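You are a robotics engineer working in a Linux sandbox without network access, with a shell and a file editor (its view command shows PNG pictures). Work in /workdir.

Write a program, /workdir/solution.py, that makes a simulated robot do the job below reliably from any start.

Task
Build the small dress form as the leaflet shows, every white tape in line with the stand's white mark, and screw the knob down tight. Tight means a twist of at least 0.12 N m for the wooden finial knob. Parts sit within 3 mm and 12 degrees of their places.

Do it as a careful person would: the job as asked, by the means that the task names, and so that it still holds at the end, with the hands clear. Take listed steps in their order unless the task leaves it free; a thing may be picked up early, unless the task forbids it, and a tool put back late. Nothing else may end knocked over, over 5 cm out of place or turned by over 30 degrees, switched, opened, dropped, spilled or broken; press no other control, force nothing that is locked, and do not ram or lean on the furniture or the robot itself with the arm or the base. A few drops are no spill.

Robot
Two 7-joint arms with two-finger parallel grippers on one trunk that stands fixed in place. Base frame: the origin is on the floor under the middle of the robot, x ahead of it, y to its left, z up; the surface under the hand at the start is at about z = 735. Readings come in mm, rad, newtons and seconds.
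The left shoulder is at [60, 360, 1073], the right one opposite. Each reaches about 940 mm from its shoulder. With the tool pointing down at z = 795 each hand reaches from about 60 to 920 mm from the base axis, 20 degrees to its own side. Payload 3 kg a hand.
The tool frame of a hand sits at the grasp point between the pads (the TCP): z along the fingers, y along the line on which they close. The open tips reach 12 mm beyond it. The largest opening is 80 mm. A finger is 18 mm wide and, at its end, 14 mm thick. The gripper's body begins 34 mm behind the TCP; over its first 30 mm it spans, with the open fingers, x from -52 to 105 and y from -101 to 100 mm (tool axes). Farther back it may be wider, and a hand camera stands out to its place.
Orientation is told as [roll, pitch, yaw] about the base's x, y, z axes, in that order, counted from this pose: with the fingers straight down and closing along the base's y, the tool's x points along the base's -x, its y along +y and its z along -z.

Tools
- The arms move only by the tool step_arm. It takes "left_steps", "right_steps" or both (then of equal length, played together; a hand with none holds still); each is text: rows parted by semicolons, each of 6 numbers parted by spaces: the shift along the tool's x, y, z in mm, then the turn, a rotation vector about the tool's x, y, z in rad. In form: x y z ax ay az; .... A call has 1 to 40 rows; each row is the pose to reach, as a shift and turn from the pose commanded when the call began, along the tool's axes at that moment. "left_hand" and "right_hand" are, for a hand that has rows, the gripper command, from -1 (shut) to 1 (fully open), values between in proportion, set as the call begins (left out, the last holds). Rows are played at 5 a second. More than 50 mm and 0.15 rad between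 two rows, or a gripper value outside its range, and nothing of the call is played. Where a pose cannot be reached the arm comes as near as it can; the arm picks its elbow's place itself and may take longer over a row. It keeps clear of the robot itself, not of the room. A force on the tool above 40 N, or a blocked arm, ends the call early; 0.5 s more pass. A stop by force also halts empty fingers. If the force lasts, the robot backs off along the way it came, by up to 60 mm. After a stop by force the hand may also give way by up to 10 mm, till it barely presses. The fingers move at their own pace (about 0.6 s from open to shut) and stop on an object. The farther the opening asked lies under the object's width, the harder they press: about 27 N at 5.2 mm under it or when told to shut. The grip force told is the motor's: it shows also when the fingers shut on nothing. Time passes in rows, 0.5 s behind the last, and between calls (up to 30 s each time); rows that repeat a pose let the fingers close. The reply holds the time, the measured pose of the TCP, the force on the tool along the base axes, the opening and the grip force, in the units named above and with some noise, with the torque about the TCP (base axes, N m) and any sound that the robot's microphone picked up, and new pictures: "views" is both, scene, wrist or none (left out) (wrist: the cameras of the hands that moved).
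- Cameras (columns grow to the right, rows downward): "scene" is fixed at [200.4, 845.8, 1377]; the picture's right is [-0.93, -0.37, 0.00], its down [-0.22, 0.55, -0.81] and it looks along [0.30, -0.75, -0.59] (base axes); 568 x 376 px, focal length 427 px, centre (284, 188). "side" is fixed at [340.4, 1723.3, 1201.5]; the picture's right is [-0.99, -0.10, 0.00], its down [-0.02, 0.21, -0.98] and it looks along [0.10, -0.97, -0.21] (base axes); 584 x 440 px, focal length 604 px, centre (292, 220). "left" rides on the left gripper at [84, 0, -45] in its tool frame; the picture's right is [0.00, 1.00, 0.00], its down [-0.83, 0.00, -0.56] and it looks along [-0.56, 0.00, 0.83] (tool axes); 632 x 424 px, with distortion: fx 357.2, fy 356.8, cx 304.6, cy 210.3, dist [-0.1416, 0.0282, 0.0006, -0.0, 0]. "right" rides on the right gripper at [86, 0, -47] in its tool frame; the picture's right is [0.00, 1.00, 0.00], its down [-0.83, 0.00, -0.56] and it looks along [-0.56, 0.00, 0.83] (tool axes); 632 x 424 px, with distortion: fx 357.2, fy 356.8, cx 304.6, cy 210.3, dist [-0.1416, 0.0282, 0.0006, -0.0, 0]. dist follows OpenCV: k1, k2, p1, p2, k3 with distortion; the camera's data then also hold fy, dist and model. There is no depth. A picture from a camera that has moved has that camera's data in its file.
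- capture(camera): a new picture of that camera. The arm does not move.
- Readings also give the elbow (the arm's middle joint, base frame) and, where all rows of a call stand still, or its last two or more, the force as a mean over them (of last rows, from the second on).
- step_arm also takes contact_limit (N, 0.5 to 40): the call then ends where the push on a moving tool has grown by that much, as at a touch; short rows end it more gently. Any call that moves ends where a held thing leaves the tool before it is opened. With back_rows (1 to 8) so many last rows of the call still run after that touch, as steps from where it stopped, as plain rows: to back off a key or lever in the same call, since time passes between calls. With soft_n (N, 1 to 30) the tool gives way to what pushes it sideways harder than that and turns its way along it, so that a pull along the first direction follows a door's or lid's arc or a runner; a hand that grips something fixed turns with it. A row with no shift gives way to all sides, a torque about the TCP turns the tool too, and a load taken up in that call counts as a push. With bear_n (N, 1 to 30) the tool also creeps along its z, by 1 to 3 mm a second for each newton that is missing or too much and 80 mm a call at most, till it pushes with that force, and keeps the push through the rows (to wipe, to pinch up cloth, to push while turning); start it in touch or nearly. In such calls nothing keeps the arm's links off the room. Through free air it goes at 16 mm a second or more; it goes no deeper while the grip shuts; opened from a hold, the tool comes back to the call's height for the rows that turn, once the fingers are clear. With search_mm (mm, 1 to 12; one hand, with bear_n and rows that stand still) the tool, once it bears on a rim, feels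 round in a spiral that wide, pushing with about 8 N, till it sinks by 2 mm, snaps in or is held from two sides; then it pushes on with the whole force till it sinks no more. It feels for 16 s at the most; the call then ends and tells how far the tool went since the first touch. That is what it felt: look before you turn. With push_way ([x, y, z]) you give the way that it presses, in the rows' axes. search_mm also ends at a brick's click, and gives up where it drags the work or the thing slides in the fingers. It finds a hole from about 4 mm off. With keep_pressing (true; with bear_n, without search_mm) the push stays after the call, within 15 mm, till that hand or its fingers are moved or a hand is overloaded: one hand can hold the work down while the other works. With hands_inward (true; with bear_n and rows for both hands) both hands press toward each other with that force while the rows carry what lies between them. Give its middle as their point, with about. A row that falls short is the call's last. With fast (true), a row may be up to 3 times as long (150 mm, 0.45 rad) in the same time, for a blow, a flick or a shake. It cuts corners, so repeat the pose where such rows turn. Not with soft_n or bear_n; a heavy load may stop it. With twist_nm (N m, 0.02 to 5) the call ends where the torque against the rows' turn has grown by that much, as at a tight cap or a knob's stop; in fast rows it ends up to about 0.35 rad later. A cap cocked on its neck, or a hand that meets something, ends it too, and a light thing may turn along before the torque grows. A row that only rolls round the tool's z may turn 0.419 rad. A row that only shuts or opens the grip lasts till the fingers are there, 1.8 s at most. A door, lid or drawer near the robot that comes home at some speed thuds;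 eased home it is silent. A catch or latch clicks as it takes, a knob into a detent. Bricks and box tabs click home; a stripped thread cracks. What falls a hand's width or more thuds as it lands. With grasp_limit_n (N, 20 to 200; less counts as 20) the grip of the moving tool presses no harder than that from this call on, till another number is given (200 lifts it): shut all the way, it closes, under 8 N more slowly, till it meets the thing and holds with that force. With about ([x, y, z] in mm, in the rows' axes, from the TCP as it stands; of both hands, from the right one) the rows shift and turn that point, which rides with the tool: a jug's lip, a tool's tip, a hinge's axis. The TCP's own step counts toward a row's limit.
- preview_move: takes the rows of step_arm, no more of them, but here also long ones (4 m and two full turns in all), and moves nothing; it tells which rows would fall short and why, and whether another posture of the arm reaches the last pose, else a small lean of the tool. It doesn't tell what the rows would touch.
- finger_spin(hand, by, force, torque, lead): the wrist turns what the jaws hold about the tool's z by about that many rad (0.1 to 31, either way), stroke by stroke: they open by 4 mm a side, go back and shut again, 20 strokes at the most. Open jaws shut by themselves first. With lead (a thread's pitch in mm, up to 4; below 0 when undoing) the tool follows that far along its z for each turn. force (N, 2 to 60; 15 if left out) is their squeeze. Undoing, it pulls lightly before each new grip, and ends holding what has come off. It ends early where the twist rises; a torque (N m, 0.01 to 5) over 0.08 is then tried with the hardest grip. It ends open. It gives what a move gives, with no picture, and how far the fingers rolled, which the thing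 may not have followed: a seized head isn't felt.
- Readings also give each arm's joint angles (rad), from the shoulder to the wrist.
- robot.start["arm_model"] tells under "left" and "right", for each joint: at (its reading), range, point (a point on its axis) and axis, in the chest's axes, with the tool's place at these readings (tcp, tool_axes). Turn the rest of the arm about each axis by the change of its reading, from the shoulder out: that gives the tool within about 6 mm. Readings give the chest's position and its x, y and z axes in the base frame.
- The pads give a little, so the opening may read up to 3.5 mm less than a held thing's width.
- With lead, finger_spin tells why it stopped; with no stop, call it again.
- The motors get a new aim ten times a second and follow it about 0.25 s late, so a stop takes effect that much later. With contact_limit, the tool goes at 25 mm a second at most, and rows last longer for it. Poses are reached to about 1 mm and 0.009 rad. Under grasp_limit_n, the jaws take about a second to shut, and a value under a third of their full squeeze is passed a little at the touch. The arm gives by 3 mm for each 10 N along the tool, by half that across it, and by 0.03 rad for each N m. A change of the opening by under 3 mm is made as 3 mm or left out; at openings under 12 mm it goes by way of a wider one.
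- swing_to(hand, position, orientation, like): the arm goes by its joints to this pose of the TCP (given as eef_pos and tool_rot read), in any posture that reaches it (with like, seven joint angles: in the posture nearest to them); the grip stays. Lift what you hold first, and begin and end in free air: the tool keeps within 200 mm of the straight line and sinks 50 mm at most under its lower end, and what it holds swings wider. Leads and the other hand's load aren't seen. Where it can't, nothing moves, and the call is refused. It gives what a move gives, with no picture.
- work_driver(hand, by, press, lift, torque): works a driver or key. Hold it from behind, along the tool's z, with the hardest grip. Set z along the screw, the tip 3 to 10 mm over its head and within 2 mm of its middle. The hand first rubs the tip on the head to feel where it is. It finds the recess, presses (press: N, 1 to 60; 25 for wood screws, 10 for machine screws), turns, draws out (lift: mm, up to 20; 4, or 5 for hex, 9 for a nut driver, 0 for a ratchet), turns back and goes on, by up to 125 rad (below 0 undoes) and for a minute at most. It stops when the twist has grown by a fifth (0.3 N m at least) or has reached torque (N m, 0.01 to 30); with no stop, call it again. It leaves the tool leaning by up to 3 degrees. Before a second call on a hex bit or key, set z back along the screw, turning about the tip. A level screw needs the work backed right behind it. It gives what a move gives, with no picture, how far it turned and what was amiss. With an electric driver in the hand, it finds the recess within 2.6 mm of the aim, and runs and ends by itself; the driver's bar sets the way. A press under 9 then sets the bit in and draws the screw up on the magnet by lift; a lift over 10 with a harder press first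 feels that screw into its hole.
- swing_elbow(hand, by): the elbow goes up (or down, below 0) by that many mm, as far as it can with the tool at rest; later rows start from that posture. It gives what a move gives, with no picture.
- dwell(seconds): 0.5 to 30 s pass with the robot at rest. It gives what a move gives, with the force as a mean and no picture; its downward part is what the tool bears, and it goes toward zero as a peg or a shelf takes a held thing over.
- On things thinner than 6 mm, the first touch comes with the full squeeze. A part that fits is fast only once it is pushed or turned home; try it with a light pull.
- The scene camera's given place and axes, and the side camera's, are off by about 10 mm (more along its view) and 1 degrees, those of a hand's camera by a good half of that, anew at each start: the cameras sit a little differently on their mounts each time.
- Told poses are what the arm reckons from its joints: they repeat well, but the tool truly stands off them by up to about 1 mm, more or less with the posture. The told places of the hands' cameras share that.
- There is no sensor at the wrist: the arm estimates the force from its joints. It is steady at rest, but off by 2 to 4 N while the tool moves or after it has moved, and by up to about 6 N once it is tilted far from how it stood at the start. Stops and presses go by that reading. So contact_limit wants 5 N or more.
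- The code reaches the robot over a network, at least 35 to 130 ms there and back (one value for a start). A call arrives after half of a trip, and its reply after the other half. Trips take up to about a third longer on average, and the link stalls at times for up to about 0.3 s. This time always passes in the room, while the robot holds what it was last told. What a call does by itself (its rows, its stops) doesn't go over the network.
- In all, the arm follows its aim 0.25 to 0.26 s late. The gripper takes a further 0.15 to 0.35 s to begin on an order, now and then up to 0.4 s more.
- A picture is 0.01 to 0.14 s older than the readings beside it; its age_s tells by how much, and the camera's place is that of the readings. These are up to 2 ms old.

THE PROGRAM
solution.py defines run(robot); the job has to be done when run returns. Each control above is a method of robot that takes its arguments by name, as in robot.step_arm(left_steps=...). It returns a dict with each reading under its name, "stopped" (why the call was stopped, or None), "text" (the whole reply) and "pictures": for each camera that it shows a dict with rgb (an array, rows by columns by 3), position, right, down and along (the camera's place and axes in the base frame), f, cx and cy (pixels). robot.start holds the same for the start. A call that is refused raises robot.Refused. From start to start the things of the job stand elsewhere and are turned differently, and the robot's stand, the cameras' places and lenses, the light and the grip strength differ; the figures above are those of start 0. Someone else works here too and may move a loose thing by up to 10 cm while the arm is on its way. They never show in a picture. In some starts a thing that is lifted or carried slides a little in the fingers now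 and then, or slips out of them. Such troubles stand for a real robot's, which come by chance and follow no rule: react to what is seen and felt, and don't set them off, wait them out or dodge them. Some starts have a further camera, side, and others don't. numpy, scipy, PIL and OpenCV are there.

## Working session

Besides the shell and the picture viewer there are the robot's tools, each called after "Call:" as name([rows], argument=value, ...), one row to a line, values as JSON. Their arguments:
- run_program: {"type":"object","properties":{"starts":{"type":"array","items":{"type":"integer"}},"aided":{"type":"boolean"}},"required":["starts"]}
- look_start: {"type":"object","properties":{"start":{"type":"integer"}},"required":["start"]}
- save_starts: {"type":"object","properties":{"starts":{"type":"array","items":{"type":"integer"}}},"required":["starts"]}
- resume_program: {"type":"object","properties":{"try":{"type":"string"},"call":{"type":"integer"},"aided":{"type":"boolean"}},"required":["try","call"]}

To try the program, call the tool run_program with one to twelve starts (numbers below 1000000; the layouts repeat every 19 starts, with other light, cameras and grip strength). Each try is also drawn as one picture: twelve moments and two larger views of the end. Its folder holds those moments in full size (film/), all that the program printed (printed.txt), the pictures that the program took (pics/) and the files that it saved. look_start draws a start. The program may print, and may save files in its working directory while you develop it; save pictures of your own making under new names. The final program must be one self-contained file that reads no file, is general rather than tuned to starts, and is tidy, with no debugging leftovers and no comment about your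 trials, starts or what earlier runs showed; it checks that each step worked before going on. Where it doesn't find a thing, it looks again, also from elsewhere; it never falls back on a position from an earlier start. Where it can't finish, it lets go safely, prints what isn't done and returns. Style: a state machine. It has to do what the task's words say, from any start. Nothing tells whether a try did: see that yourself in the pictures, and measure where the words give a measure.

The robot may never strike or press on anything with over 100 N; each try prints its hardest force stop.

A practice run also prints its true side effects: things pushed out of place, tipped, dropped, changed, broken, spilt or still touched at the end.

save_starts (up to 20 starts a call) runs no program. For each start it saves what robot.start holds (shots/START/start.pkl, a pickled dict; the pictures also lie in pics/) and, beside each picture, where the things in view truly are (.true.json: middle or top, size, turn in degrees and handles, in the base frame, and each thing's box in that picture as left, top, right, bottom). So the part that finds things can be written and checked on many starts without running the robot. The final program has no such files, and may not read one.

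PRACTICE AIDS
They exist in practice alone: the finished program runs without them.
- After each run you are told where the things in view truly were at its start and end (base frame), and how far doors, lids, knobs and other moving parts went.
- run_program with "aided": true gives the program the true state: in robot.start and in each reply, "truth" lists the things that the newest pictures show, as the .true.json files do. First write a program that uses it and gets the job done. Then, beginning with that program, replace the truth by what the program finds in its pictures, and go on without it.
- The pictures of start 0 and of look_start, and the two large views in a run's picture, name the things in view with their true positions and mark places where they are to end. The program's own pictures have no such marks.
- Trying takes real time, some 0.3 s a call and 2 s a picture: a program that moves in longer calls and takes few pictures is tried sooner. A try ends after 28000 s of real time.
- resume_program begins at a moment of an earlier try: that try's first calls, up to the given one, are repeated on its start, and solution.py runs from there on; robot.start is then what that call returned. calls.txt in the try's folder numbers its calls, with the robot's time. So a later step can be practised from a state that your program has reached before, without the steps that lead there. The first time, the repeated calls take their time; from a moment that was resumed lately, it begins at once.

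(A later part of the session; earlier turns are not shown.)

```bash
cd /workdir; cat src/40_arm.py src/50_plan.py
```

```text
# ---------------------------------------------------------------- arms

TRAVEL_Z, PARK_Z = 1090.0, 1140.0
ROW_SHIFT, ROW_TURN, ROWS_A_CALL = 45.0, 0.135, 22
CAMERA_PLACE = np.array([85.0, 0.0, -47.0])
GENTLE_GRIP_N = 20


class Setback(Exception):
    """A step didn't go as it should."""


def way(start, goal, pace=ROW_SHIFT):
    """Poses a row apart on the straight way from start to goal."""
    step = offset(goal, start)
    count = int(max(norm(step[:3]) / pace, norm(step[3:]) / ROW_TURN)) + 1
    return [nudged(start, share * step) for share in np.arange(1, count + 1) / count]


def aloft(pose):
    """The pose, raised if need be to the height that clears the rod."""
    return at_height(pose, max(pose[2, 3], TRAVEL_Z))


def balls(points, radius):
    return np.c_[points, np.full(len(points), radius)]


class Chain:
    """The joints of an arm, to rehearse moves with."""

    def __init__(self, start, hand):
        model = start["arm_model"][hand]
        chest = frame(start["chest position"], np.array(start["chest axes"]).T)
        self.at, self.limits = np.array(model["at"]), np.array(model["range"])
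        self.points, self.axes = apply(chest, model["point"]), np.array(model["axis"]) @ chest[:3, :3].T
        self.tool = chest @ frame(model["tcp"], np.array(model["tool_axes"]).T)
        self.shoulder = self.points[0]

    def forward(self, joints):
        """A point on each joint's axis, the axes and the tool's pose."""
        moved, points, axes = np.eye(4), [], []
        for point, axis, angle in zip(self.points, self.axes, joints - self.at):
            points.append(apply(moved, point))
            axes.append(moved[:3, :3] @ axis)
            spin = turn(axis * angle)
            moved = moved @ frame(point - spin @ point, spin)
        return np.array(points), np.array(axes), moved @ self.tool

    def toward(self, joints, pose, free=np.ones(7)):
        """The joints after a row to this pose; like the robot's, they move as little as they can."""
        for _ in range(2):
            points, axes, tool = self.forward(joints)
            jacobian = np.c_[np.cross(axes, tool[:3, 3] - points) / 1000, axes].T * free
            miss = offset(pose, tool) * [1e-3, 1e-3, 1e-3, 1, 1, 1]
            joints = joints + jacobian.T @ np.linalg.solve(jacobian @ jacobian.T + 1e-5 * np.eye(6), miss)
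            joints = np.clip(joints, *self.limits.T)
        return joints

    def posture(self, pose):
        """Joints that hold the tool at a pose with the elbow straight up, away from the walls."""
        joints, middle = self.at * [0, 1, 0, 1, 0, 1, 1], self.limits[6].mean()
        joints[0] = np.arctan2(*(pose[:2, 3] - self.shoulder[:2])[::-1]) * self.axes[0, 2]
        twist = yaw_of(pose @ inverse(self.forward(joints)[2])) * self.axes[6, 2]
        joints[6] = np.clip(middle + wrap(joints[6] + twist - middle), *self.limits[6])
        for step in way(self.forward(joints)[2], pose, 80) + [pose]:
            joints = self.toward(joints, step, free=np.arange(7) != 2)
        return joints

    def journey(self, joints, start, goal):
        """The joints along the way that Arm.travel takes, each with the pose that they are meant to reach."""
        for pose in way(start, aloft(start)):
            joints = self.toward(joints, pose)
            yield joints, pose
        swung = self.posture(aloft(goal))
        yield swung, aloft(goal)
        for share in np.arange(0.1, 1, 0.1):
            yield joints + share * (swung - joints), None
        joints = swung
        for pose in way(aloft(goal), goal):
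            joints = self.toward(joints, pose)
            yield joints, pose

    def links(self, joints):
        """Balls (x, y, z, radius) round the elbow, the forearm and the wrist, and the tool's pose."""
        points, axes, tool = self.forward(joints)
        elbow, wrist = points[3], points[5]
        fork = wrist + 0.3 * (elbow - wrist)
        rods = [(elbow, fork, 6, 68), (*apply(tool, [[0, 0, -135], [0, 0, -235]]), 4, 58)]
        rods += [(point - 68 * axis, point + 68 * axis, 4, radius)
                 for point, axis, radius in ((elbow, axes[3], 65), (fork, axes[5], 55), (wrist, axes[5], 62))]
        return np.concatenate([balls(np.linspace(a, b, count), radius) for a, b, count, radius in rods]), tool


def finger_bodies(width):
    """Corners of the pads and of the slanted fingers behind them, in the tool's frame."""
    for side in (1, -1):
        yield box((-9, 9), (side * width / 2, side * (width / 2 + 14)), (-8, 12))
        yield np.r_[box((-9, 9), (side * width / 2, side * (width / 2 + 14)), (-8,)),
                    box((-11, 11), (side * (width / 2 + 4), side * (width / 2 + 28)), (-36,))]


class Arm:
    """An arm with its gripper and its camera, and its latest readings."""

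    def __init__(self, robot, hand):
        self.robot, self.hand, self.side = robot, hand, 1 if hand == "left" else -1
        self.chain, self.camera = Chain(robot.start, hand), Camera()
        self.read(robot.start)
        self.rest_y = self.side * 400

    def read(self, reply):
        """Takes the readings of a reply; tells why the call was stopped, if it was."""
        roll, pitch, yaw = reply[self.hand + "_tool_rot"]
        self.pose = tool_pose(reply[self.hand + "_eef_pos"], yaw, pitch, roll)
        self.joints, self.width = np.array(reply[self.hand + "_joint angles"]), reply[self.hand + "_width"]
        self.force, self.torque = (np.array(reply[self.hand + name]) for name in ("_wrist_force", "_wrist_torque"))
        return reply["stopped"]

    def play(self, poses, opening=None, **options):
        """Plays a row to each pose; tells why the arm was stopped, if it was."""
        if opening is not None:
            options[self.hand + "_hand"] = float(np.clip(opening / 40 - 1, -1, 1))
        origin = self.pose
        for first in range(0, len(poses), ROWS_A_CALL):
            steps = [offset(inverse(origin) @ pose, np.eye(4)) for pose in poses[first:first + ROWS_A_CALL]]
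            rows = "; ".join(" ".join(f"{value:.5f}" for value in step) for step in steps)
            stopped = self.read(self.robot.step_arm(**{self.hand + "_steps": rows}, **options))
            if stopped:
                return stopped
            origin = poses[first + len(steps) - 1]
        return None

    def check_arrival(self, goal, stopped):
        miss = offset(self.pose, goal)
        if stopped or norm(miss[:3]) > 12 or norm(miss[3:]) > 0.08:
            raise Setback(f"the {self.hand} arm didn't get where it should: {stopped or 'out of reach'}")

    def move(self, goal, pace=ROW_SHIFT, **options):
        """Goes straight to a pose that is meant to be free."""
        self.check_arrival(goal, self.play(way(self.pose, goal, pace) + [goal], **options))

    def travel(self, goal, **options):
        """Goes up, swings across in a good posture and comes down to a pose."""
        if self.pose[2, 3] < TRAVEL_Z - 3:
            self.move(aloft(self.pose))
        above, joints = aloft(goal), self.chain.posture(aloft(goal))
        if np.abs(joints - self.joints).max() > 0.03:
            angles = Rotation.from_matrix(above[:3, :3] @ TOOL_DOWN).as_euler("xyz")
            reply = self.robot.swing_to(hand=self.hand, position=above[:3, 3].tolist(),
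                                        orientation=angles.tolist(), like=joints.tolist())
            self.check_arrival(above, self.read(reply))
            note('swing', np.abs(joints - self.joints).max(), offset(self.pose, above))  #dbg
        if goal[2, 3] < TRAVEL_Z or options:
            self.move(goal, **options)

    def feel(self, goal, limit, pace=4.0):
        """Goes slowly toward a pose; tells whether it touched something."""
        return bool(self.play(way(self.pose, goal, pace), contact_limit=limit))

    def set_fingers(self, opening, rows=3, **options):
        return self.play([self.pose] * rows, opening, **options)

    def shut(self, force=GENTLE_GRIP_N):
        return self.set_fingers(0, rows=8, grasp_limit_n=force)

    @property
    def rest(self):
        return tool_pose((450, self.rest_y, PARK_Z), -self.side * np.pi / 2)

    def park(self):
        self.travel(self.rest)

    def look(self):
        view = View(self.robot.capture(camera=self.hand)["pictures"][self.hand], self.camera)
        for body in finger_bodies(self.width):
            view.hide(apply(self.pose, body), 4 if self.camera.calibrated else 25)
        return view

    def vantage(self, x, y, yaw, pitch, roll=0.0):
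        """The tool's pose that puts the camera high over (x, y); the angles are mirrored for the right arm."""
        pose = tool_pose((x, y, 1207), self.side * yaw * DEGREE, pitch * DEGREE, self.side * roll * DEGREE)
        return pose @ frame(-CAMERA_PLACE)


# ---------------------------------------------------------------- planning

Plan = namedtuple("Plan", "arm shape grip opening direct")
PALM = [box((-52, 40), (-101, 101), (-130, -34)), box((40, 105), (-28, 28), (-110, -34))]
GRIP_HEIGHT = {COLUMN: 31.0, KNOB: 19.0}
WALL_GAP = 175.0
REACHED = np.array([2, 2, 2, 0.02, 0.02, 0.02])


class Surroundings:
    """What an arm has to keep clear of: balls (x, y, z, radius), the table and the wall on the right."""

    def __init__(self, board, obstacles):
        self.board, self.obstacles = board, np.concatenate(obstacles)
        self.wall_y = board[1, 3] - BOARD_SIZE[1] / 2 - WALL_GAP

    def height(self, points):
        """How far the lowest of the points is over the board or the table."""
        return (points[:, 2] - np.where(beyond(self.board, points[:, :2]) < 25, BOARD_Z, TABLE_Z)).min()

    def hand_room(self, pose, opening):
        """The least room round the hand, beyond what it needs."""
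        near = self.obstacles[norm(self.obstacles[:, :3] - pose[:3, 3]) < 260 + self.obstacles[:, 3]]
        local, room = apply(inverse(pose), near[:, :3]), 50.0
        for bodies, needed in ((PALM, 4), (finger_bodies(opening), 1.5)):
            for body in bodies:
                gaps = np.maximum(body.min(0) - local, local - body.max(0)).max(1) - near[:, 3]
                room = gaps.min(initial=room + needed) - needed
        palm = apply(pose, np.concatenate(PALM))
        return min(room, 3 * (self.height(palm) - 3), palm[:, 1].min() - self.wall_y)

    def link_room(self, links):
        gaps = norm(links[:, None, :3] - self.obstacles[:, :3]) - self.obstacles[:, 3] - links[:, 3:]
        return min(gaps.min(), (links[:, 1] - links[:, 3]).min() - self.wall_y,
                   (links[:, 2] - links[:, 3]).min() - BOARD_Z)

    def rehearse(self, arm, goals, opening):
        """How awkward it is to travel to these poses in turn; infinite if it can't be done."""
        chain, joints, room, slack = arm.chain, arm.joints, 50.0, 1.0
        for start, goal in zip([arm.pose, *goals], goals):
            for joints, pose in chain.journey(joints, start, goal):
                links, tool = chain.links(joints)
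                room = min(room, self.hand_room(tool, opening), self.link_room(links))
                slack = min(slack, np.abs(joints[:, None] - chain.limits).min(), joints[3] - 0.45)
                if room < 0 or slack < 0.06 or (pose is not None and norm(offset(tool, pose) / REACHED) > 1):
                    return np.inf
        return crowding(room) + 3 * ramp(slack, 0.45, 0.0) ** 2


def crowding(room):
    return 3 * ramp(room, 25, 0) ** 2


def downhill(thing):
    """The thing with its x axis pointing down its slope, if it is round and so has no front."""
    if thing.shape.taped or tilt_of(thing.pose) < 2 * DEGREE:
        return thing
    spin = np.arctan2(-thing.pose[2, 1], -thing.pose[2, 0])
    return Thing(thing.shape, thing.pose @ upright((0, 0, 0), spin), thing.spread)


def grips(shape, direct):
    """Tool poses in the shape's frame that hold it, each with an opening and a cost.

    Direct ones let the part go onto the rod in the camera's sight; the others only serve to move it aside.
    """
    spins = (0, 180) if shape.taped and direct else range(0, 360, 30)
    pitches = (0, 14, 28, 40, -16) if not direct else (0,) if shape is KNOB else (0, 14)
    backs = (0,) if not shape.taped else (6,) if direct else (0, 12, -12)
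    for spin, pitch, back, play in itertools.product(spins, pitches, backs, (12, 6)):
        grip = tool_pose((0, shape.middle[1], GRIP_HEIGHT.get(shape, 13.5)), spin * DEGREE)
        grip = grip @ frame((-back, 0, 0), turn([0, pitch * DEGREE, 0]))
        opening = np.ptp(apply(inverse(grip), shape.points)[:, 1]) + play
        if opening <= 80 and not (back and spin % 180):
            slant = shape.taped * (abs(np.sin(spin * DEGREE)) + (spin % 90 > 0))
            yield grip, opening, abs(pitch) / 14 + abs(back) / 12 + slant + (play < 12)


def clear_of_table(thing, grip, opening, surroundings):
    """The tool's pose for a grip, raised until the fingertips clear the table, and by how much."""
    pose = thing.pose @ grip
    tips = apply(pose, np.concatenate(list(finger_bodies(opening))))
    rise = max(0.0, 1.5 - surroundings.height(tips))
    return shifted(pose, rise * thing.pose[:3, 2] / max(thing.pose[2, 2], 0.5)), rise


def over_rod(arm, shape, grip, stand, gap):
    """The tool's pose that holds a part upright and in line with the stand, its foot gap mm over the rod."""
    yaw = yaw_of(stand.pose) if shape.taped else -arm.side * 80 * DEGREE - yaw_of(grip @ frame(axes=TOOL_DOWN))
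    return upright([*stand.pose[:2, 3], TIP_Z + gap], yaw) @ grip


def plan_pick(thing, stand, surroundings, direct, failed):
    """The least awkward way to take a thing, and with direct to bring it over the rod; None if there is none."""
    options = []
    for arm, around in surroundings.items():
        stretch = ramp(norm(thing.pose[:2, 3] - arm.chain.shoulder[:2]), 450, 850)
        for grip, opening, cost in grips(thing.shape, direct):
            pose, rise = clear_of_table(thing, grip, opening, around)
            room = around.hand_room(pose, opening)
            tried = sum(arm is other and norm(offset(pose, earlier) / [20, 20, 20, 0.2, 0.2, 0.4]) < 1
                        for other, earlier in failed)
            if room > 0 and rise < 7:
                options.append((cost + stretch + rise / 2 + 4 * tried, crowding(room), pose,
                                Plan(arm, thing.shape, grip, opening, direct)))
    best, lowest = None, np.inf
    for cost, at_least, pose, plan in sorted(options, key=lambda option: option[0] + option[1]):
        if cost + at_least >= lowest:
            break
        goals = [pose, over_rod(plan.arm, thing.shape, plan.grip, stand, 20) if direct else plan.arm.rest]
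        cost += surroundings[plan.arm].rehearse(plan.arm, goals, plan.opening)
        if cost < lowest:
            best, lowest = plan, cost
    return best


def plan_set_down(arm, grip, surroundings):
    """The tool's pose that sets the held part upright on a roomy spot of the board; None if there is none."""
    spots = apply(surroundings.board, box(range(-120, 121, 30), range(-380, 381, 20), (0,)))
    x, y, z, radius = surroundings.obstacles.T
    gaps = np.hypot(spots[:, :1] - x, spots[:, 1:2] - y) - radius - 80 * ((z > BOARD_Z + 70) & (z < TRAVEL_Z))
    room = gaps[:, z < TRAVEL_Z].min(1)
    worth = np.minimum(room, 100) - np.abs(norm(spots[:, :2] - arm.chain.shoulder[:2]) - 520) / 5
    for index in np.argsort(-worth)[:60:4]:
        for yaw in (-80, -30, -130, 20):
            pose = upright(spots[index], arm.side * yaw * DEGREE - yaw_of(grip @ frame(axes=TOOL_DOWN))) @ grip
            if room[index] > 50 and surroundings.rehearse(arm, [pose], min(arm.width + 25, 80)) < 3:
                return pose
    return None
```

```bash
cd /workdir; cat src/60_job.py; cat debug_part.py
```

```text
# ---------------------------------------------------------------- the job

class State(Enum):
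    LOOK_ROUND = auto()
    CALIBRATE = auto()
    TAKE_STOCK = auto()
    PLAN_NEXT = auto()
    APPROACH = auto()
    GRASP = auto()
    SET_ASIDE = auto()
    ALIGN = auto()
    THREAD = auto()
    INSPECT = auto()
    SCREW = auto()
    TIGHTEN = auto()
    RECOVER = auto()
    GIVE_UP = auto()
    DONE = auto()


# Places of the left camera (x, y, yaw, pitch, roll); those of later rounds count from the board's middle.
ROUNDS = [[(420, 90, 0, 24, 0), (600, 90, 0, 24, 0), (600, 320, 0, 24, 10), (420, 320, 0, 24, 10)],
          [(-90, 130, -60, 24, 0), (130, 150, -110, 24, 0), (130, 420, -30, 24, 0), (-40, 450, 0, 24, 0)],
          [(-60, 20, 0, 40, 0), (160, 20, -20, 20, 0), (160, 300, 20, 20, 0), (0, 300, 20, 40, 0)]]
TRIES_A_PART = 7
TOUCH_N = 8
THREAD_DEPTH = {CAP: 14.0}
AIMS_ASIDE = np.array([(0, 0, 0), (0, 0, 0), (1.0, 1.2, 0), (-1.0, -1.2, 0), (-1.5, 1.0, 0), (1.5, -1.0, 0)])


class Builder:
    """The state machine: each state is the method of its name, which returns the next state."""

    def __init__(self, robot):
        self.arms = [Arm(robot, "left"), Arm(robot, "right")]
        self.board = self.stand = self.plan = self.held = None
        self.leaflet = np.empty((0, 3))
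        self.views, self.round = [], 0
        self.loose, self.stacked = {}, []
        self.within_reach, self.failed, self.tries = set(), [], Counter()
        self.touches, self.trouble = 0, ""

    def run(self, state=State.LOOK_ROUND):
        while state is not State.DONE:
            snapshot(self, state)  #dbg
            try:
                state = getattr(self, state.name.lower())()
            except (Setback, self.arms[0].robot.Refused) as error:
                self.trouble = str(error)
                print(f"{self.due.name}: {self.trouble}")
                self.tries[self.due] += 1
                state = State.RECOVER if self.tries[self.due] < TRIES_A_PART else State.GIVE_UP

    @property
    def due(self):
        """The part whose turn it is."""
        return ORDER[len(self.stacked)]

    @property
    def arm(self):
        return self.plan.arm

    def surroundings(self, arm, without=(), stacked=None):
        """What is in an arm's way, leaving out some loose parts."""
        obstacles = [balls(self.leaflet, 8)]
        for other in self.arms:
            obstacles.append(balls(other.chain.shoulder + np.outer(np.arange(-300, 61, 60), UP), 90))
            if other is not arm:
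                links, tool = other.chain.links(other.joints)
                obstacles += [links, balls(apply(tool, box((0, 70), (-60, 0, 60), (-60,))), 60)]
        if self.stand:
            load = [shape.points[::3] + SEAT[shape] * UP for shape in (self.stacked if stacked is None else stacked)]
            obstacles.append(balls(apply(self.stand.pose, np.concatenate([self.stand.shape.points[::2], *load])), 2))
            obstacles.append(balls(apply(self.stand.pose, np.outer(np.arange(20, ROD_TOP - 8, 6), UP)), 10))
        obstacles += [balls(thing.hull[::3], 1) for shape, thing in self.loose.items() if shape not in without]
        return Surroundings(self.board, obstacles)

    def look(self, arm):
        """A picture in which what the arm holds is left out."""
        view = arm.look()
        if self.held and arm is self.arm:
            view.hide(apply(arm.pose, self.held.hull), 6)
        return view

    # ------------------------------------------------------------ finding out where things are

    def look_round(self):
        if self.round == len(ROUNDS):
            self.trouble = f"the {self.due.name if self.stand else 'stand'} is nowhere to be seen"
            return State.GIVE_UP
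        for arm in self.arms:
            arm.park()
        for arm in self.arms:
            x0, y0 = self.board[:2, 3] if self.round else (0, 0)
            for x, y, *angles in ROUNDS[self.round]:
                pose = arm.vantage(x0 + x, y0 + arm.side * y, *angles)
                if self.round == 0 or self.surroundings(arm).rehearse(arm, [pose], 80) < np.inf:
                    arm.travel(pose)
                    self.views.append(self.look(arm))
            arm.park()
        self.round += 1
        return State.TAKE_STOCK if all(arm.camera.calibrated for arm in self.arms) else State.CALIBRATE

    def calibrate(self):
        """Finds how the cameras really sit, with more pictures from all round the stand."""
        for arm in self.arms:
            arm.camera.balance_on([view for view in self.views if view.camera is arm.camera])
        self.board = find_board(self.views)
        self.stand = find_bare_stand(self.views, self.search_area())
        if not self.stand:
            return State.LOOK_ROUND
        self.choose_rests()
        for arm in self.arms:
            for yaw in (10, -80, -170):
                arm.travel(tool_pose([*self.stand.pose[:2, 3], TIP_Z + 35], arm.side * yaw * DEGREE))
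                self.views.append(arm.look())
            arm.park()
            own = [view for view in self.views if view.camera is arm.camera]
            resolve(agree(sightings_in(own, [self.stand.shape, *ORDER], self.search_area())), [arm.camera])
            arm.camera.calibrated = True
            note(arm.hand, offset(arm.camera.correction, np.eye(4)) * [1, 1, 1, 57.3, 57.3, 57.3])  #dbg
        self.board = find_board(self.views)
        return State.TAKE_STOCK

    def search_area(self):
        """The cells of GRID in which parts may lie; it widens from round to round."""
        area = beyond(self.board, GRID) < 70 * self.round
        if len(self.leaflet):
            foot = self.leaflet[self.leaflet[:, 2] == TABLE_Z]
            area &= GRID[..., 0] < np.interp(GRID[..., 1], foot[:, 1], foot[:, 0] + 50, np.inf, np.inf)
        return area

    def choose_rests(self):
        """Lets the arms wait well to the sides of the stand."""
        y = self.stand.pose[1, 3]
        self.arms[0].rest_y = max(y + 380, 480)
        self.arms[1].rest_y = max(min(y - 380, -450), self.board[1, 3] - BOARD_SIZE[1] / 2 - 10)
        for arm in self.arms:
            arm.park()

    def take_stock(self):
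        if len(self.stacked) < 2:
            stand = find_bare_stand(self.views, self.search_area())
        else:
            stand = find_loaded_stand(self.views, self.search_area(), Stand(self.stacked), self.stand.pose)
        if not stand:
            return State.LOOK_ROUND
        self.stand = stand
        note('stand', against(self.stand))  #dbg
        if not self.held and self.is_seated(self.due, self.views):
            return self.count_as_seated()
        for view, body in itertools.product(self.views, self.stand.shape.bodies):
            view.hide(self.stand.place(body))
        wanted = [shape for shape in ORDER[len(self.stacked):] if not (self.held and shape is self.held.shape)]
        self.loose = resolve(agree(sightings_in(self.views, wanted, self.search_area())))
        self.loose = {shape: downhill(thing) for shape, thing in self.loose.items()}
        for thing in self.loose.values(): note(' ', against(thing))  #dbg
        if not len(self.leaflet):
            self.leaflet = find_leaflet(self.views, self.board, self.loose.values())
        missing = [shape for shape in wanted if shape not in self.loose]
        if self.due in missing or (missing and self.round < 2):
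            return State.LOOK_ROUND
        self.within_reach.clear()
        self.choose_rests()
        if self.held:
            return State.ALIGN if self.plan.direct and self.tries[self.due] % 3 else State.SET_ASIDE
        return State.PLAN_NEXT

    # ------------------------------------------------------------ taking a part

    def plan_for(self, shape, direct):
        """A direct plan reckons with things as they will be at the part's turn, the other kind as they are."""
        before = ORDER[:ORDER.index(shape)] if direct else self.stacked
        around = {arm: self.surroundings(arm, [shape, *before], before) for arm in self.arms}
        return plan_pick(self.loose[shape], self.stand, around, direct, self.failed)

    def choose_plan(self):
        for shape in ORDER[len(self.stacked) + 1:]:
            if shape in self.loose and shape not in self.within_reach:
                self.within_reach.add(shape)
                if not self.plan_for(shape, True) and (plan := self.plan_for(shape, False)):
                    return plan
        plan = self.plan_for(self.due, True) or self.plan_for(self.due, False)
        place = self.loose[self.due].pose
        for neighbour in sorted(self.loose.values(), key=lambda thing: apart(thing.pose, place))[1:]:
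            if not plan and apart(neighbour.pose, place) < 110:
                plan = self.plan_for(neighbour.shape, False)
        return plan

    def plan_next(self):
        if self.due not in self.loose:
            return State.RECOVER
        plan = self.choose_plan()
        if not plan:
            raise Setback("there is no room to take it")
        self.plan = plan
        note('plan', plan.arm.hand, plan.shape.name, plan.direct, plan.opening, angles(self.loose[plan.shape].pose @ plan.grip))  #dbg
        return State.APPROACH

    def grasp_pose(self):
        return clear_of_table(self.loose[self.plan.shape], self.plan.grip, self.plan.opening,
                              self.surroundings(self.arm))[0]

    def find_again(self, reach):
        """Checks in a new picture that the planned part lies where it did, and measures its place."""
        shape, view = self.plan.shape, self.arm.look()
        thing = refit(self.loose[shape], view, reach)
        note('seen', against(thing), 'merit', merit(thing, [view]), keep(view, [thing]))  #dbg
        step = offset(thing.pose, self.loose[shape].pose)
        if merit(thing, [view]) < 0.45 or norm(step[:2]) > 1.5 * reach:
            raise Setback(f"the {shape.name} isn't where it was")
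        self.loose[shape] = thing

    def approach(self):
        arm, pose = self.arm, self.grasp_pose()
        self.failed.append((arm, pose))
        arm.travel(shifted(pose, 60 * UP), opening=self.plan.opening)
        self.find_again(6)
        pose = self.grasp_pose()
        arm.move(shifted(pose, 32 * UP))
        if arm.feel(pose, TOUCH_N) and arm.pose[2, 3] > pose[2, 3] + 3:
            raise Setback("a finger touched something on the way down")
        return State.GRASP

    def grasp(self):
        arm, shape = self.arm, self.plan.shape
        view = arm.look().bare(arm.pose)
        thing = Thing(shape, inverse(arm.pose) @ self.loose[shape].pose, np.array([5, 5, 1, 0.02, 0.02, 0.1]))
        fit([(thing, view)], 3)
        note('between', thing.support, offset(thing.pose, thing.expected), keep(view, [thing]))  #dbg
        if thing.support < 0.3:
            raise Setback(f"the {shape.name} isn't between the fingers")
        arm.shut()
        self.held = thing
        note('width', arm.width, arm.force)  #dbg
        self.check_grip()
        del self.loose[shape]
        arm.move(aloft(arm.pose))
        self.check_grip()
        self.failed.pop()
        return State.ALIGN if self.plan.direct else State.SET_ASIDE

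    def check_grip(self):
        if self.arm.width < 0.4 * self.held.shape.size.min():
            name, self.held = self.held.shape.name, None
            raise Setback(f"the {name} is not in the fingers")

    def measure_held(self):
        """Finds how the part sits in the fingers; returns the picture, with the part left out."""
        self.check_grip()
        view = self.arm.look()
        local = view.bare(self.arm.pose)
        thing = find_in_hand(self.held.shape, self.held.pose, local, self.arm.width)
        note('held', against(thing, self.arm.pose), 'slid', offset(thing.pose, self.held.pose), self.arm.width, keep(local, [thing]))  #dbg
        if thing.support < 0.45:
            raise Setback("can't tell how it sits in the fingers")
        self.held = thing
        view.hide(apply(self.arm.pose, thing.hull), 4)
        return view

    def let_go(self):
        """Opens the fingers clear of the part and takes the hand up."""
        self.arm.set_fingers(np.ptp(apply(self.held.pose, self.held.shape.points)[:, 1]) + 12, rows=5)
        self.held = None
        self.arm.move(aloft(self.arm.pose))

    def set_aside(self):
        """Stands the held part on a roomy spot, from where it is easy to take."""
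        arm, shape = self.arm, self.held.shape
        self.measure_held()
        around = self.surroundings(arm)
        pose = plan_set_down(arm, inverse(self.held.pose), around)
        if pose is None:
            raise Setback("there is no room to set it down")
        arm.travel(shifted(pose, 25 * UP))
        self.check_grip()
        arm.feel(shifted(pose, -2 * UP), TOUCH_N, pace=2.5)
        place = arm.pose @ self.held.pose
        self.loose[shape] = Thing(shape, upright([*place[:2, 3], BOARD_Z], yaw_of(place)), FLAT)
        self.let_go()
        self.find_again(10)
        self.tries[shape] += 1
        arm.park()
        return State.PLAN_NEXT

    # ------------------------------------------------------------ putting a part on the rod

    def measure_stand(self, view):
        stand = Thing(Stand(self.stacked), self.stand.pose, FLAT * [1, 1, 1, 1, 1, 0.04])
        fit([(stand, view)], 6)
        note('stand', against(stand), 'mark', tape_contrast(stand, view), keep(view, [stand]))  #dbg
        if stand.support < 0.5 or (self.due.taped and tape_contrast(stand, view) < 0.3):
            raise Setback("the stand isn't where it was")
        self.stand = stand

    def aim(self, gap):
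        return over_rod(self.arm, self.held.shape, inverse(self.held.pose), self.stand, gap)

    def align(self):
        """Brings the hole over the rod, measuring both in the same picture."""
        self.arm.travel(self.aim(18))
        for _ in range(4):
            self.measure_stand(self.measure_held())
            if tilt_of(self.aim(0) @ frame(axes=TOOL_DOWN)) > 20 * DEGREE:
                return State.SET_ASIDE
            miss = offset(self.aim(0), self.arm.pose)
            note('miss', miss)  #dbg
            if norm(miss[:2]) < 3 and norm(miss[3:]) < 3 * DEGREE:
                return State.SCREW if self.held.shape is KNOB else State.THREAD
            self.arm.move(self.aim(14), pace=10)
        raise Setback("the hole doesn't stay over the rod")

    def thread(self):
        """Lowers the part until the rod is through it, and lets it slide down."""
        arm, shape = self.arm, self.held.shape
        aside = self.stand.pose[:3, :3] @ AIMS_ASIDE[self.touches % len(AIMS_ASIDE)]
        arm.move(shifted(self.aim(5), aside), pace=10)
        goal = shifted(self.aim(-THREAD_DEPTH.get(shape, 20.0)), aside)
        touched = arm.feel(goal, TOUCH_N, pace=3)
        note('thread', touched, offset(arm.pose, goal), arm.force)  #dbg
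        view = arm.look().bare(arm.pose)
        still = fit_in_hand(shape, self.held.pose, view, arm.width, STEADY, ignored=[DARK])
        note('still', against(still, arm.pose), offset(still.pose, self.held.pose), keep(view, [still]))  #dbg
        if still.support > 0.6 * self.held.support and (arm.pose @ still.pose)[2, 3] < TIP_Z - 8:
            self.let_go()
            return State.INSPECT
        self.touches += 1
        if self.touches % len(AIMS_ASIDE) == 0:
            raise Setback("it doesn't go onto the rod")
        return State.ALIGN

    def is_seated(self, shape, views):
        """Whether the views show the part in its place on the stand."""
        seat = self.stand.pose @ frame(SEAT[shape] * UP)
        views = [view for view in views if in_sight(view, seat[:3, 3])]
        if not views:
            return False
        thing = Thing(shape, seat, np.array([0.7, 0.7, 10, 0.02, 0.02, 0.2]))
        fit([(thing, view) for view in views], 4)
        miss = offset(thing.pose, seat)
        note('seat', shape.name, miss, 'merit', merit(thing, views), keep(views[0], [thing]))  #dbg
        return merit(thing, views) > 0.4 and norm(miss[:3]) < 4 and (not shape.taped or abs(miss[5]) < 12 * DEGREE)

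    def count_as_seated(self):
        print(f"{self.due.name}: on the stand")
        self.stacked.append(self.due)
        self.touches = 0
        return State.PLAN_NEXT

    def inspect(self):
        view = self.arm.look()
        self.arm.park()
        if not self.is_seated(self.due, [view]):
            raise Setback("it doesn't show in its place")
        return self.count_as_seated()

    # ------------------------------------------------------------ the knob

    def screw(self):
        return State.DONE

    # ------------------------------------------------------------ when something goes wrong

    def recover(self):
        """Takes the hands up and starts looking anew."""
        for arm in self.arms:
            if arm.pose[2, 3] < TRAVEL_Z - 3:
                arm.play(way(arm.pose, aloft(arm.pose)))
            if not (self.held and arm is self.arm):
                arm.set_fingers(80)
        self.views, self.round = [], 0
        return State.LOOK_ROUND

    def give_up(self):
        print(f"Not done: {self.trouble}. Still off the stand: "
              + ", ".join(shape.name for shape in ORDER[len(self.stacked):]))
        return State.DONE


def run(robot):
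    Builder(robot).run()


# ---- development only
import pickle, time as _time
_LOG = open('log.txt', 'w'); _D = dict(truth={}, n=0, time=0, t0=_time.time())
_TN = {'column': 'turned column', 'neck': 'cream felt neck', 'neck cap': 'brass neck cap', 'knob': 'wooden finial knob', 'stand': 'iron dress form stand'}
def _f(a):
    if isinstance(a, np.ndarray):
        if a.shape == (6,): a = a * [1, 1, 1, 57.3, 57.3, 57.3] if np.abs(a[3:]).max() < 3.2 and not _D.get('raw') else a
        return '[' + ' '.join('%.1f' % v for v in a.ravel()) + ']'
    return '%.2f' % a if isinstance(a, (float, np.floating)) else str(a)
def note(*a): print('%3d %4.0f %4.0f' % (_D['n'], _D['time'], _time.time() - _D['t0']), *map(_f, a), file=_LOG, flush=True)
def angles(pose): return np.r_[pose[:3, 3], Rotation.from_matrix(pose[:3, :3] @ TOOL_DOWN).as_euler('xyz')]
def against(thing, origin=np.eye(4)):
    n = thing.shape.name; t = _D['truth'].get(_TN.get(n, n.replace(' slice', ' felt slice'))); pose = origin @ thing.pose
    m = apply(pose, thing.shape.middle); s = '%s %s yaw %.0f tilt %.0f s%.2f' % (n, _f(m), yaw_of(pose) / DEGREE, tilt_of(pose) / DEGREE, thing.support)
    if t: s += ' ERR %s %s T%s' % (_f((m - t['centre'])[:2 if n == 'stand' else 3]), '%.1f' % (wrap(yaw_of(pose) - t['yaw'] * DEGREE) / DEGREE) if thing.shape.tape is not None else '', t['tilt'])
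    return s
def keep(view, things):
    im = cv2.resize(view.rgb, None, fx=2, fy=2, interpolation=cv2.INTER_CUBIC)[..., ::-1].copy()
    for thing in things:
        for m in thing.matches:
            if m.view is view:
                for p, w, e in zip(view.project(thing.place(m.points)), m.weights, misses(m)):
                    cv2.circle(im, tuple(np.round((p * 2 + .5) * 16).astype(int)), 24, (0, 255, 0) if w > .3 and abs(e) < 1.3 else (0, 0, 255), -1, cv2.LINE_AA, 4)
    name = 'k%03d_%s.jpg' % (_D['n'], things[0].shape.name.replace(' ', '') if things else ''); cv2.imwrite(name, im[::-1, ::-1]); return name
class _Spy:
    def __init__(self, robot): self.robot, self.start, self.Refused = robot, robot.start, robot.Refused; self.take(robot.start); self.calls = open('texts.txt', 'w')
    def take(self, reply):
        _D['time'] = reply.get('time', _D['time'])
        for t in reply.get('truth', []): _D['truth'][t['name']] = t
    def __getattr__(self, name):
        def call(**kw):
            reply = getattr(self.robot, name)(**kw); _D['n'] += 1; self.take(reply)
            print(_D['n'], name, {k: (v if len(str(v)) < 80 else '%d rows, last %s' % (v.count(';') + 1, v.split(';')[-1]) if isinstance(v, str) else '..') for k, v in kw.items()}, '\n', reply['text'][:1500], file=self.calls, flush=True)
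            heard = [l for l in reply['text'].split('\n') if 'heard' in l or 'short' in l]
            if reply.get('stopped') or heard: note('   !', name, reply.get('stopped'), heard)
            if name == 'capture':
                pickle.dump(dict(picture=reply['pictures'][kw['camera']], hand=kw['camera'], truth=reply.get('truth'), last=_D.get('last'), cams=[(a.camera.correction, a.camera.balance) for a in _D['b'].arms]), open('p%03d.pkl' % _D['n'], 'wb'))
            elif 'left_eef_pos' in reply or 'right_eef_pos' in reply: _D['last'] = {k: v for k, v in reply.items() if k not in ('pictures', 'text', 'truth')}
            return reply
        return call
_SH = {s.name: s for s in ORDER}
def snapshot(b, state):
    note(state.name)
    th = lambda t: t and (t.shape.name, t.pose, t.support)
    p = b.plan
    pickle.dump(dict(last=_D.get('last'), n=_D['n'], state=state.name, board=b.board, stand=th(b.stand), held=th(b.held), leaflet=b.leaflet, loose=[th(t) for t in b.loose.values()], stacked=len(b.stacked),
                     reach=[s.name for s in b.within_reach], plan=p and (p.arm.hand, p.shape.name, *p[2:]), arms=[(a.camera.correction, a.camera.balance, a.camera.calibrated, a.rest_y) for a in b.arms]), open('s%03d.pkl' % _D['n'], 'wb'))
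def restore(b, d):
    b.board, b.leaflet, b.stacked = d['board'], d['leaflet'], ORDER[:d['stacked']]
    def th(e):
        if not e: return None
        t = Thing(_SH.get(e[0]) or Stand(b.stacked), e[1], FLAT); t.support = e[2]; return t
    b.stand, b.held, b.loose, b.within_reach = th(d['stand']), th(d['held']), {_SH[e[0]]: th(e) for e in d['loose']}, {_SH[n] for n in d['reach']}
    for a, e in zip(b.arms, d['arms']): a.camera.correction, a.camera.balance, a.camera.calibrated, a.rest_y = e
    p = d['plan']; b.plan = p and Plan(b.arms[p[0] == 'right'], _SH[p[1]], *p[2:])
    return State[d['state']]
RESUME = None
def run(robot):
    if RESUME: robot.start.setdefault('arm_model', RESUME['start']['arm_model']); [robot.start.setdefault(k, v) for k, v in RESUME['last'].items()]
    else: pickle.dump({k: v for k, v in robot.start.items() if k != 'pictures'}, open('start.pkl', 'wb'))
    b = _D['b'] = Builder(_Spy(robot))
    try:
        if RESUME:
            _D['n'] = RESUME['n']; _D['last'] = RESUME['last']
            for a in b.arms: a.chain = Chain(RESUME['start'], a.hand)
            state = restore(b, RESUME)
            experiment(b) if 'experiment' in globals() else b.run(state)
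        else: b.run()
    finally: note('end')
```

```bash
cd /workdir; cat tmp/x_knob.py; cat tmp/t_side.py; cat tmp/t_plan.py; cat replay.py; ls runs; ls runs/020_start0 | head -30; cat runs/020_start0/log.txt | tail -60
```

```text
def tr(b):
    b.arm.look()
    T=_D['truth']; t=T['wooden finial knob']; s=T['iron dress form stand']
    r=t['yaw']-s['yaw']; b.rel=b.rel+wrap((r-b.rel)*DEGREE)/DEGREE
    return 'rel %.0f stand %s %s tilt %s knob %s %s'%(b.rel,s['centre'],s['yaw'],s['tilt'],t['centre'],[T[n]['centre'][2] for n in ('yellow felt slice','pink felt slice','cream felt neck')])
def experiment(b):
    arm=b.arm; b.rel=-26
    for o,l in ((26.3,200),(25.2,200),(24.3,200),(0,20),(0,25),(0,200)):
        for i in range(6):
            arm.move(tool_pose([504.3,5.9,1006.5],60*DEGREE))
            arm.set_fingers(o,rows=6,grasp_limit_n=l); f=_D['last']['right_gripper_force']; r0=b.rel
            s=arm.play([nudged(arm.pose,np.r_[0,0,0,0,0,-a*DEGREE]) for a in np.arange(7.5,76,7.5)]); t1=arm.torque[2]; f2=_D['last']['right_gripper_force']
            arm.set_fingers(38,rows=3)
            note('stroke',o,'grip',f,f2,'T',t1,tr(b))
            if r0-b.rel<8: break
import sys; sys.path.insert(0,'.')
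from replay import *
st=pickle.load(open('runs/014_start0/start.pkl','rb')); ch=Chain(st,'left'); print(ch.limits.round(2).tolist())
for az in(-69,21):
 for up in (1,-1):
  for pitch in (0,15):
    d=turn(az*DEGREE*UP)@np.array([np.cos(pitch*DEGREE),0,-np.sin(pitch*DEGREE)]); y=np.cross(d,up*UP); y/=norm(y); x=np.cross(y,d)
    P=frame(np.array([505,7,869])-16*d,np.c_[x,y,d])
    best=None
    rng=np.random.default_rng(0)
    for k in range(30):
        j=rng.uniform(*ch.limits.T)*.7+.3*ch.limits.mean(1)
        for s in way(ch.forward(j)[2],P,80)+[P]*3: j=ch.toward(j,s)
        links,tool=ch.links(j); slack=np.abs(j[:,None]-ch.limits).min(); low=(links[:,2]-links[:,3]).min()
        if norm(offset(tool,P)/REACHED)<1 and low>760 and (best is None or slack>best[0]): best=slack,low,j
    print(az,up,pitch,best and (round(best[0],2),round(best[1]),best[2].round(2).tolist()))
import sys,time; sys.path.insert(0,'.')
from dev import *
globals().update(src('00','10','20','30','40','50','60'))
note=lambda *a:None
class R: pass
def world(k):
    r=R(); r.start=pickle.load(open(f'shots/{k}/start.pkl','rb')); b=Builder(r); T=all_truth(k)
    tb=truth_of(T,'dress form project board'); b.board=upright([*tb['centre'][:2],741],np.radians(tb['yaw']+90))
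    def th(sh):
        t=truth_of(T,sh.name); P=upright([*t['centre'][:2],741],np.radians(t['yaw'])); 
        if t['tilt']:
            d=(np.array(t['centre'][:2])-b.board[:2,3]); e=np.abs(d)-BOARD_SIZE/2; out=np.zeros(3); out[e.argmax()]=np.sign(d[e.argmax()])
            P=frame(t['centre'],turn(np.cross(UP,out)*np.radians(t['tilt']))@P[:3,:3]); return downhill(Thing(sh,shifted(P,-P[:3,:3]@sh.middle)))
        return Thing(sh,shifted(P,-P[:3,:3]@(sh.middle*[1,1,0])+(t['foot_top_z'][0]-741)*UP),FLAT)
    b.stand=th(Stand()); b.loose={s:th(s) for s in ORDER}
    tl=truth_of(T,'dress form leaflet')
    if tl:
        P=upright([*tl['centre'][:2],735],np.radians(tl['yaw']+90)); b.leaflet=np.array([apply(P,[-96-15+.45*z,y,0])+z*UP for y in range(-230,231,12) for z in range(0,281,14)])
    for a in b.arms:
        def park(a=a): a.pose=a.rest; a.joints=a.chain.posture(a.rest)
        a.park=park
    b.choose_rests(); return b
if __name__=='__main__':
  for k in map(int,sys.argv[1:]):
    b=world(k); t0=time.time(); out=[]
    for sh in ORDER:
        p=b.plan_for(sh,True)
        if not p: p=b.plan_for(sh,False)
        if not p: out.append(sh.name+' NONE'); continue
        pose=b.loose[sh].pose@p.grip; a=Rotation.from_matrix(pose[:3,:3]@TOOL_DOWN).as_euler('xyz',True)
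        out.append(f"{sh.name[:3]}:{p.arm.hand[0]}{a[2]:.0f}"+(f"p{a[1]:.0f}" if abs(a[1])>1 else '')+('' if p.direct else ' ASIDE'))
    print(k,round(time.time()-t0),'s',' '.join(out))
import sys,re; sys.path.insert(0,'/workdir')
from dev import *
G=src('00','10','20','30','40','50','60'); globals().update(G)
SH={s.name.replace(' ',''):s for s in ORDER}
def load(run,n):
    d=pickle.load(open(f'/workdir/runs/{run}/p{n:03d}.pkl','rb')); h=d['hand']; cam=Camera(); cam.correction,cam.balance=d['cams'][h=='right']; cam.calibrated=True
    v=View(d['picture'],cam); L=d['last']; r,p,y=L[h+'_tool_rot']; tool=tool_pose(L[h+'_eef_pos'],y,p,r); w=L[h+'_width']
    for b in finger_bodies(w): v.hide(apply(tool,b),4)
    return v,tool,w,d['truth']
def true_pose(T,sh):
    t=truth_of(T,sh.name); P=upright(t['centre'],np.radians(t['yaw'])); return shifted(P,-P[:3,:3]@sh.middle),t
def events(run):
    for l in open(f'/workdir/runs/{run}/log.txt'):
        m=re.match(r' *(\d+) +\d+ +\d+ (between|held|seen|seat|stand) .*k\d+_(\w+).jpg',l)
        if m: yield int(m[1]),m[2],m[3]
002_start0
003_start0
004_start0
005_start0
005_start1
005_start2
005_start3
005_start4
005_start5
005_start6
005_start7
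005_start8
005_start9
006_start0
007_start0
008_start0
009_start0
010_start0
011_start0
012_start0
013_start0
014_start0
014_start1
015_start0
016_start0
017_start0
018_start0
019_start0
020_start0
calls.txt
film
film.png
log.txt
p326.pkl
p331.pkl
p336.pkl
p341.pkl
p346.pkl
p351.pkl
p356.pkl
p361.pkl
p366.pkl
p371.pkl
p376.pkl
p381.pkl
p386.pkl
p391.pkl
p396.pkl
p401.pkl
pics
printed.txt
solution.py
texts.txt
326  708  155 stroke 26.30 grip 1.70 1.90 T 0.16 rel -67 stand [505.0, 7.0, 869.0] 111.0 tilt 0 knob [505.0, 7.0, 1003.0] [889.0, 950.0, 969.0]
331  717  191 stroke 26.30 grip 0.40 1.50 T 0.05 rel -86 stand [505.0, 7.0, 869.0] 112.0 tilt 0 knob [505.0, 7.0, 1003.0] [889.0, 950.0, 969.0]
336  726  227 stroke 26.30 grip 1.40 2.20 T 0.02 rel -124 stand [505.0, 7.0, 869.0] 111.0 tilt 0 knob [505.0, 7.0, 1003.0] [889.0, 950.0, 969.0]
341  735  271 stroke 26.30 grip 2.90 2.60 T 0.03 rel -149 stand [505.0, 7.0, 869.0] 111.0 tilt 0 knob [505.0, 7.0, 1003.0] [889.0, 950.0, 969.0]
346  744  311 stroke 26.30 grip 2.10 2.00 T -0.11 rel -157 stand [505.0, 7.0, 869.0] 111.0 tilt 0 knob [505.0, 7.0, 1003.0] [889.0, 950.0, 969.0]
351  753  350 stroke 26.30 grip 0.90 25.80 T 0.22 rel -206 stand [505.0, 8.0, 869.0] 111.0 tilt 0 knob [505.0, 7.0, 1003.0] [889.0, 950.0, 968.0]
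356  763  381 stroke 25.20 grip 7.50 7.50 T -0.07 rel -270 stand [505.0, 7.0, 869.0] 111.0 tilt 0 knob [505.0, 7.0, 1003.0] [889.0, 949.0, 968.0]
361  772  426 stroke 25.20 grip 8.10 7.40 T 0.03 rel -313 stand [505.0, 7.0, 869.0] 111.0 tilt 0 knob [505.0, 7.0, 1003.0] [889.0, 949.0, 968.0]
366  782  479 stroke 25.20 grip 8.00 7.80 T 0.17 rel -334 stand [505.0, 7.0, 870.0] 111.0 tilt 1 knob [503.0, 7.0, 1003.0] [889.0, 950.0, 969.0]
371  792  532 stroke 25.20 grip 5.30 6.40 T 0.11 rel -358 stand [505.0, 7.0, 870.0] 111.0 tilt 1 knob [503.0, 7.0, 1003.0] [889.0, 950.0, 968.0]
376  801  579 stroke 25.20 grip 8.30 8.20 T 0.15 rel -376 stand [505.0, 7.0, 870.0] 111.0 tilt 1 knob [503.0, 6.0, 1003.0] [889.0, 950.0, 968.0]
381  810  636 stroke 25.20 grip 7.80 7.60 T 0.07 rel -376 stand [505.0, 7.0, 870.0] 111.0 tilt 1 knob [503.0, 7.0, 1003.0] [889.0, 949.0, 968.0]
386  819  693 stroke 24.30 grip 11.00 11.30 T 0.14 rel -376 stand [505.0, 7.0, 870.0] 111.0 tilt 1 knob [503.0, 6.0, 1003.0] [889.0, 950.0, 969.0]
391  829  751 stroke 0 grip 16.00 15.80 T 0.25 rel -377 stand [505.0, 7.0, 870.0] 111.0 tilt 1 knob [503.0, 6.0, 1003.0] [889.0, 950.0, 968.0]
396  839  807 stroke 0 grip 26.90 26.60 T 0.40 rel -377 stand [505.0, 7.0, 870.0] 111.0 tilt 1 knob [503.0, 6.0, 1003.0] [889.0, 950.0, 969.0]
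401  848  857 stroke 0 grip 26.50 27.40 T 0.12 rel -376 stand [505.0, 7.0, 870.0] 110.0 tilt 1 knob [503.0, 6.0, 1003.0] [889.0, 950.0, 969.0]
401  848  857 end
```

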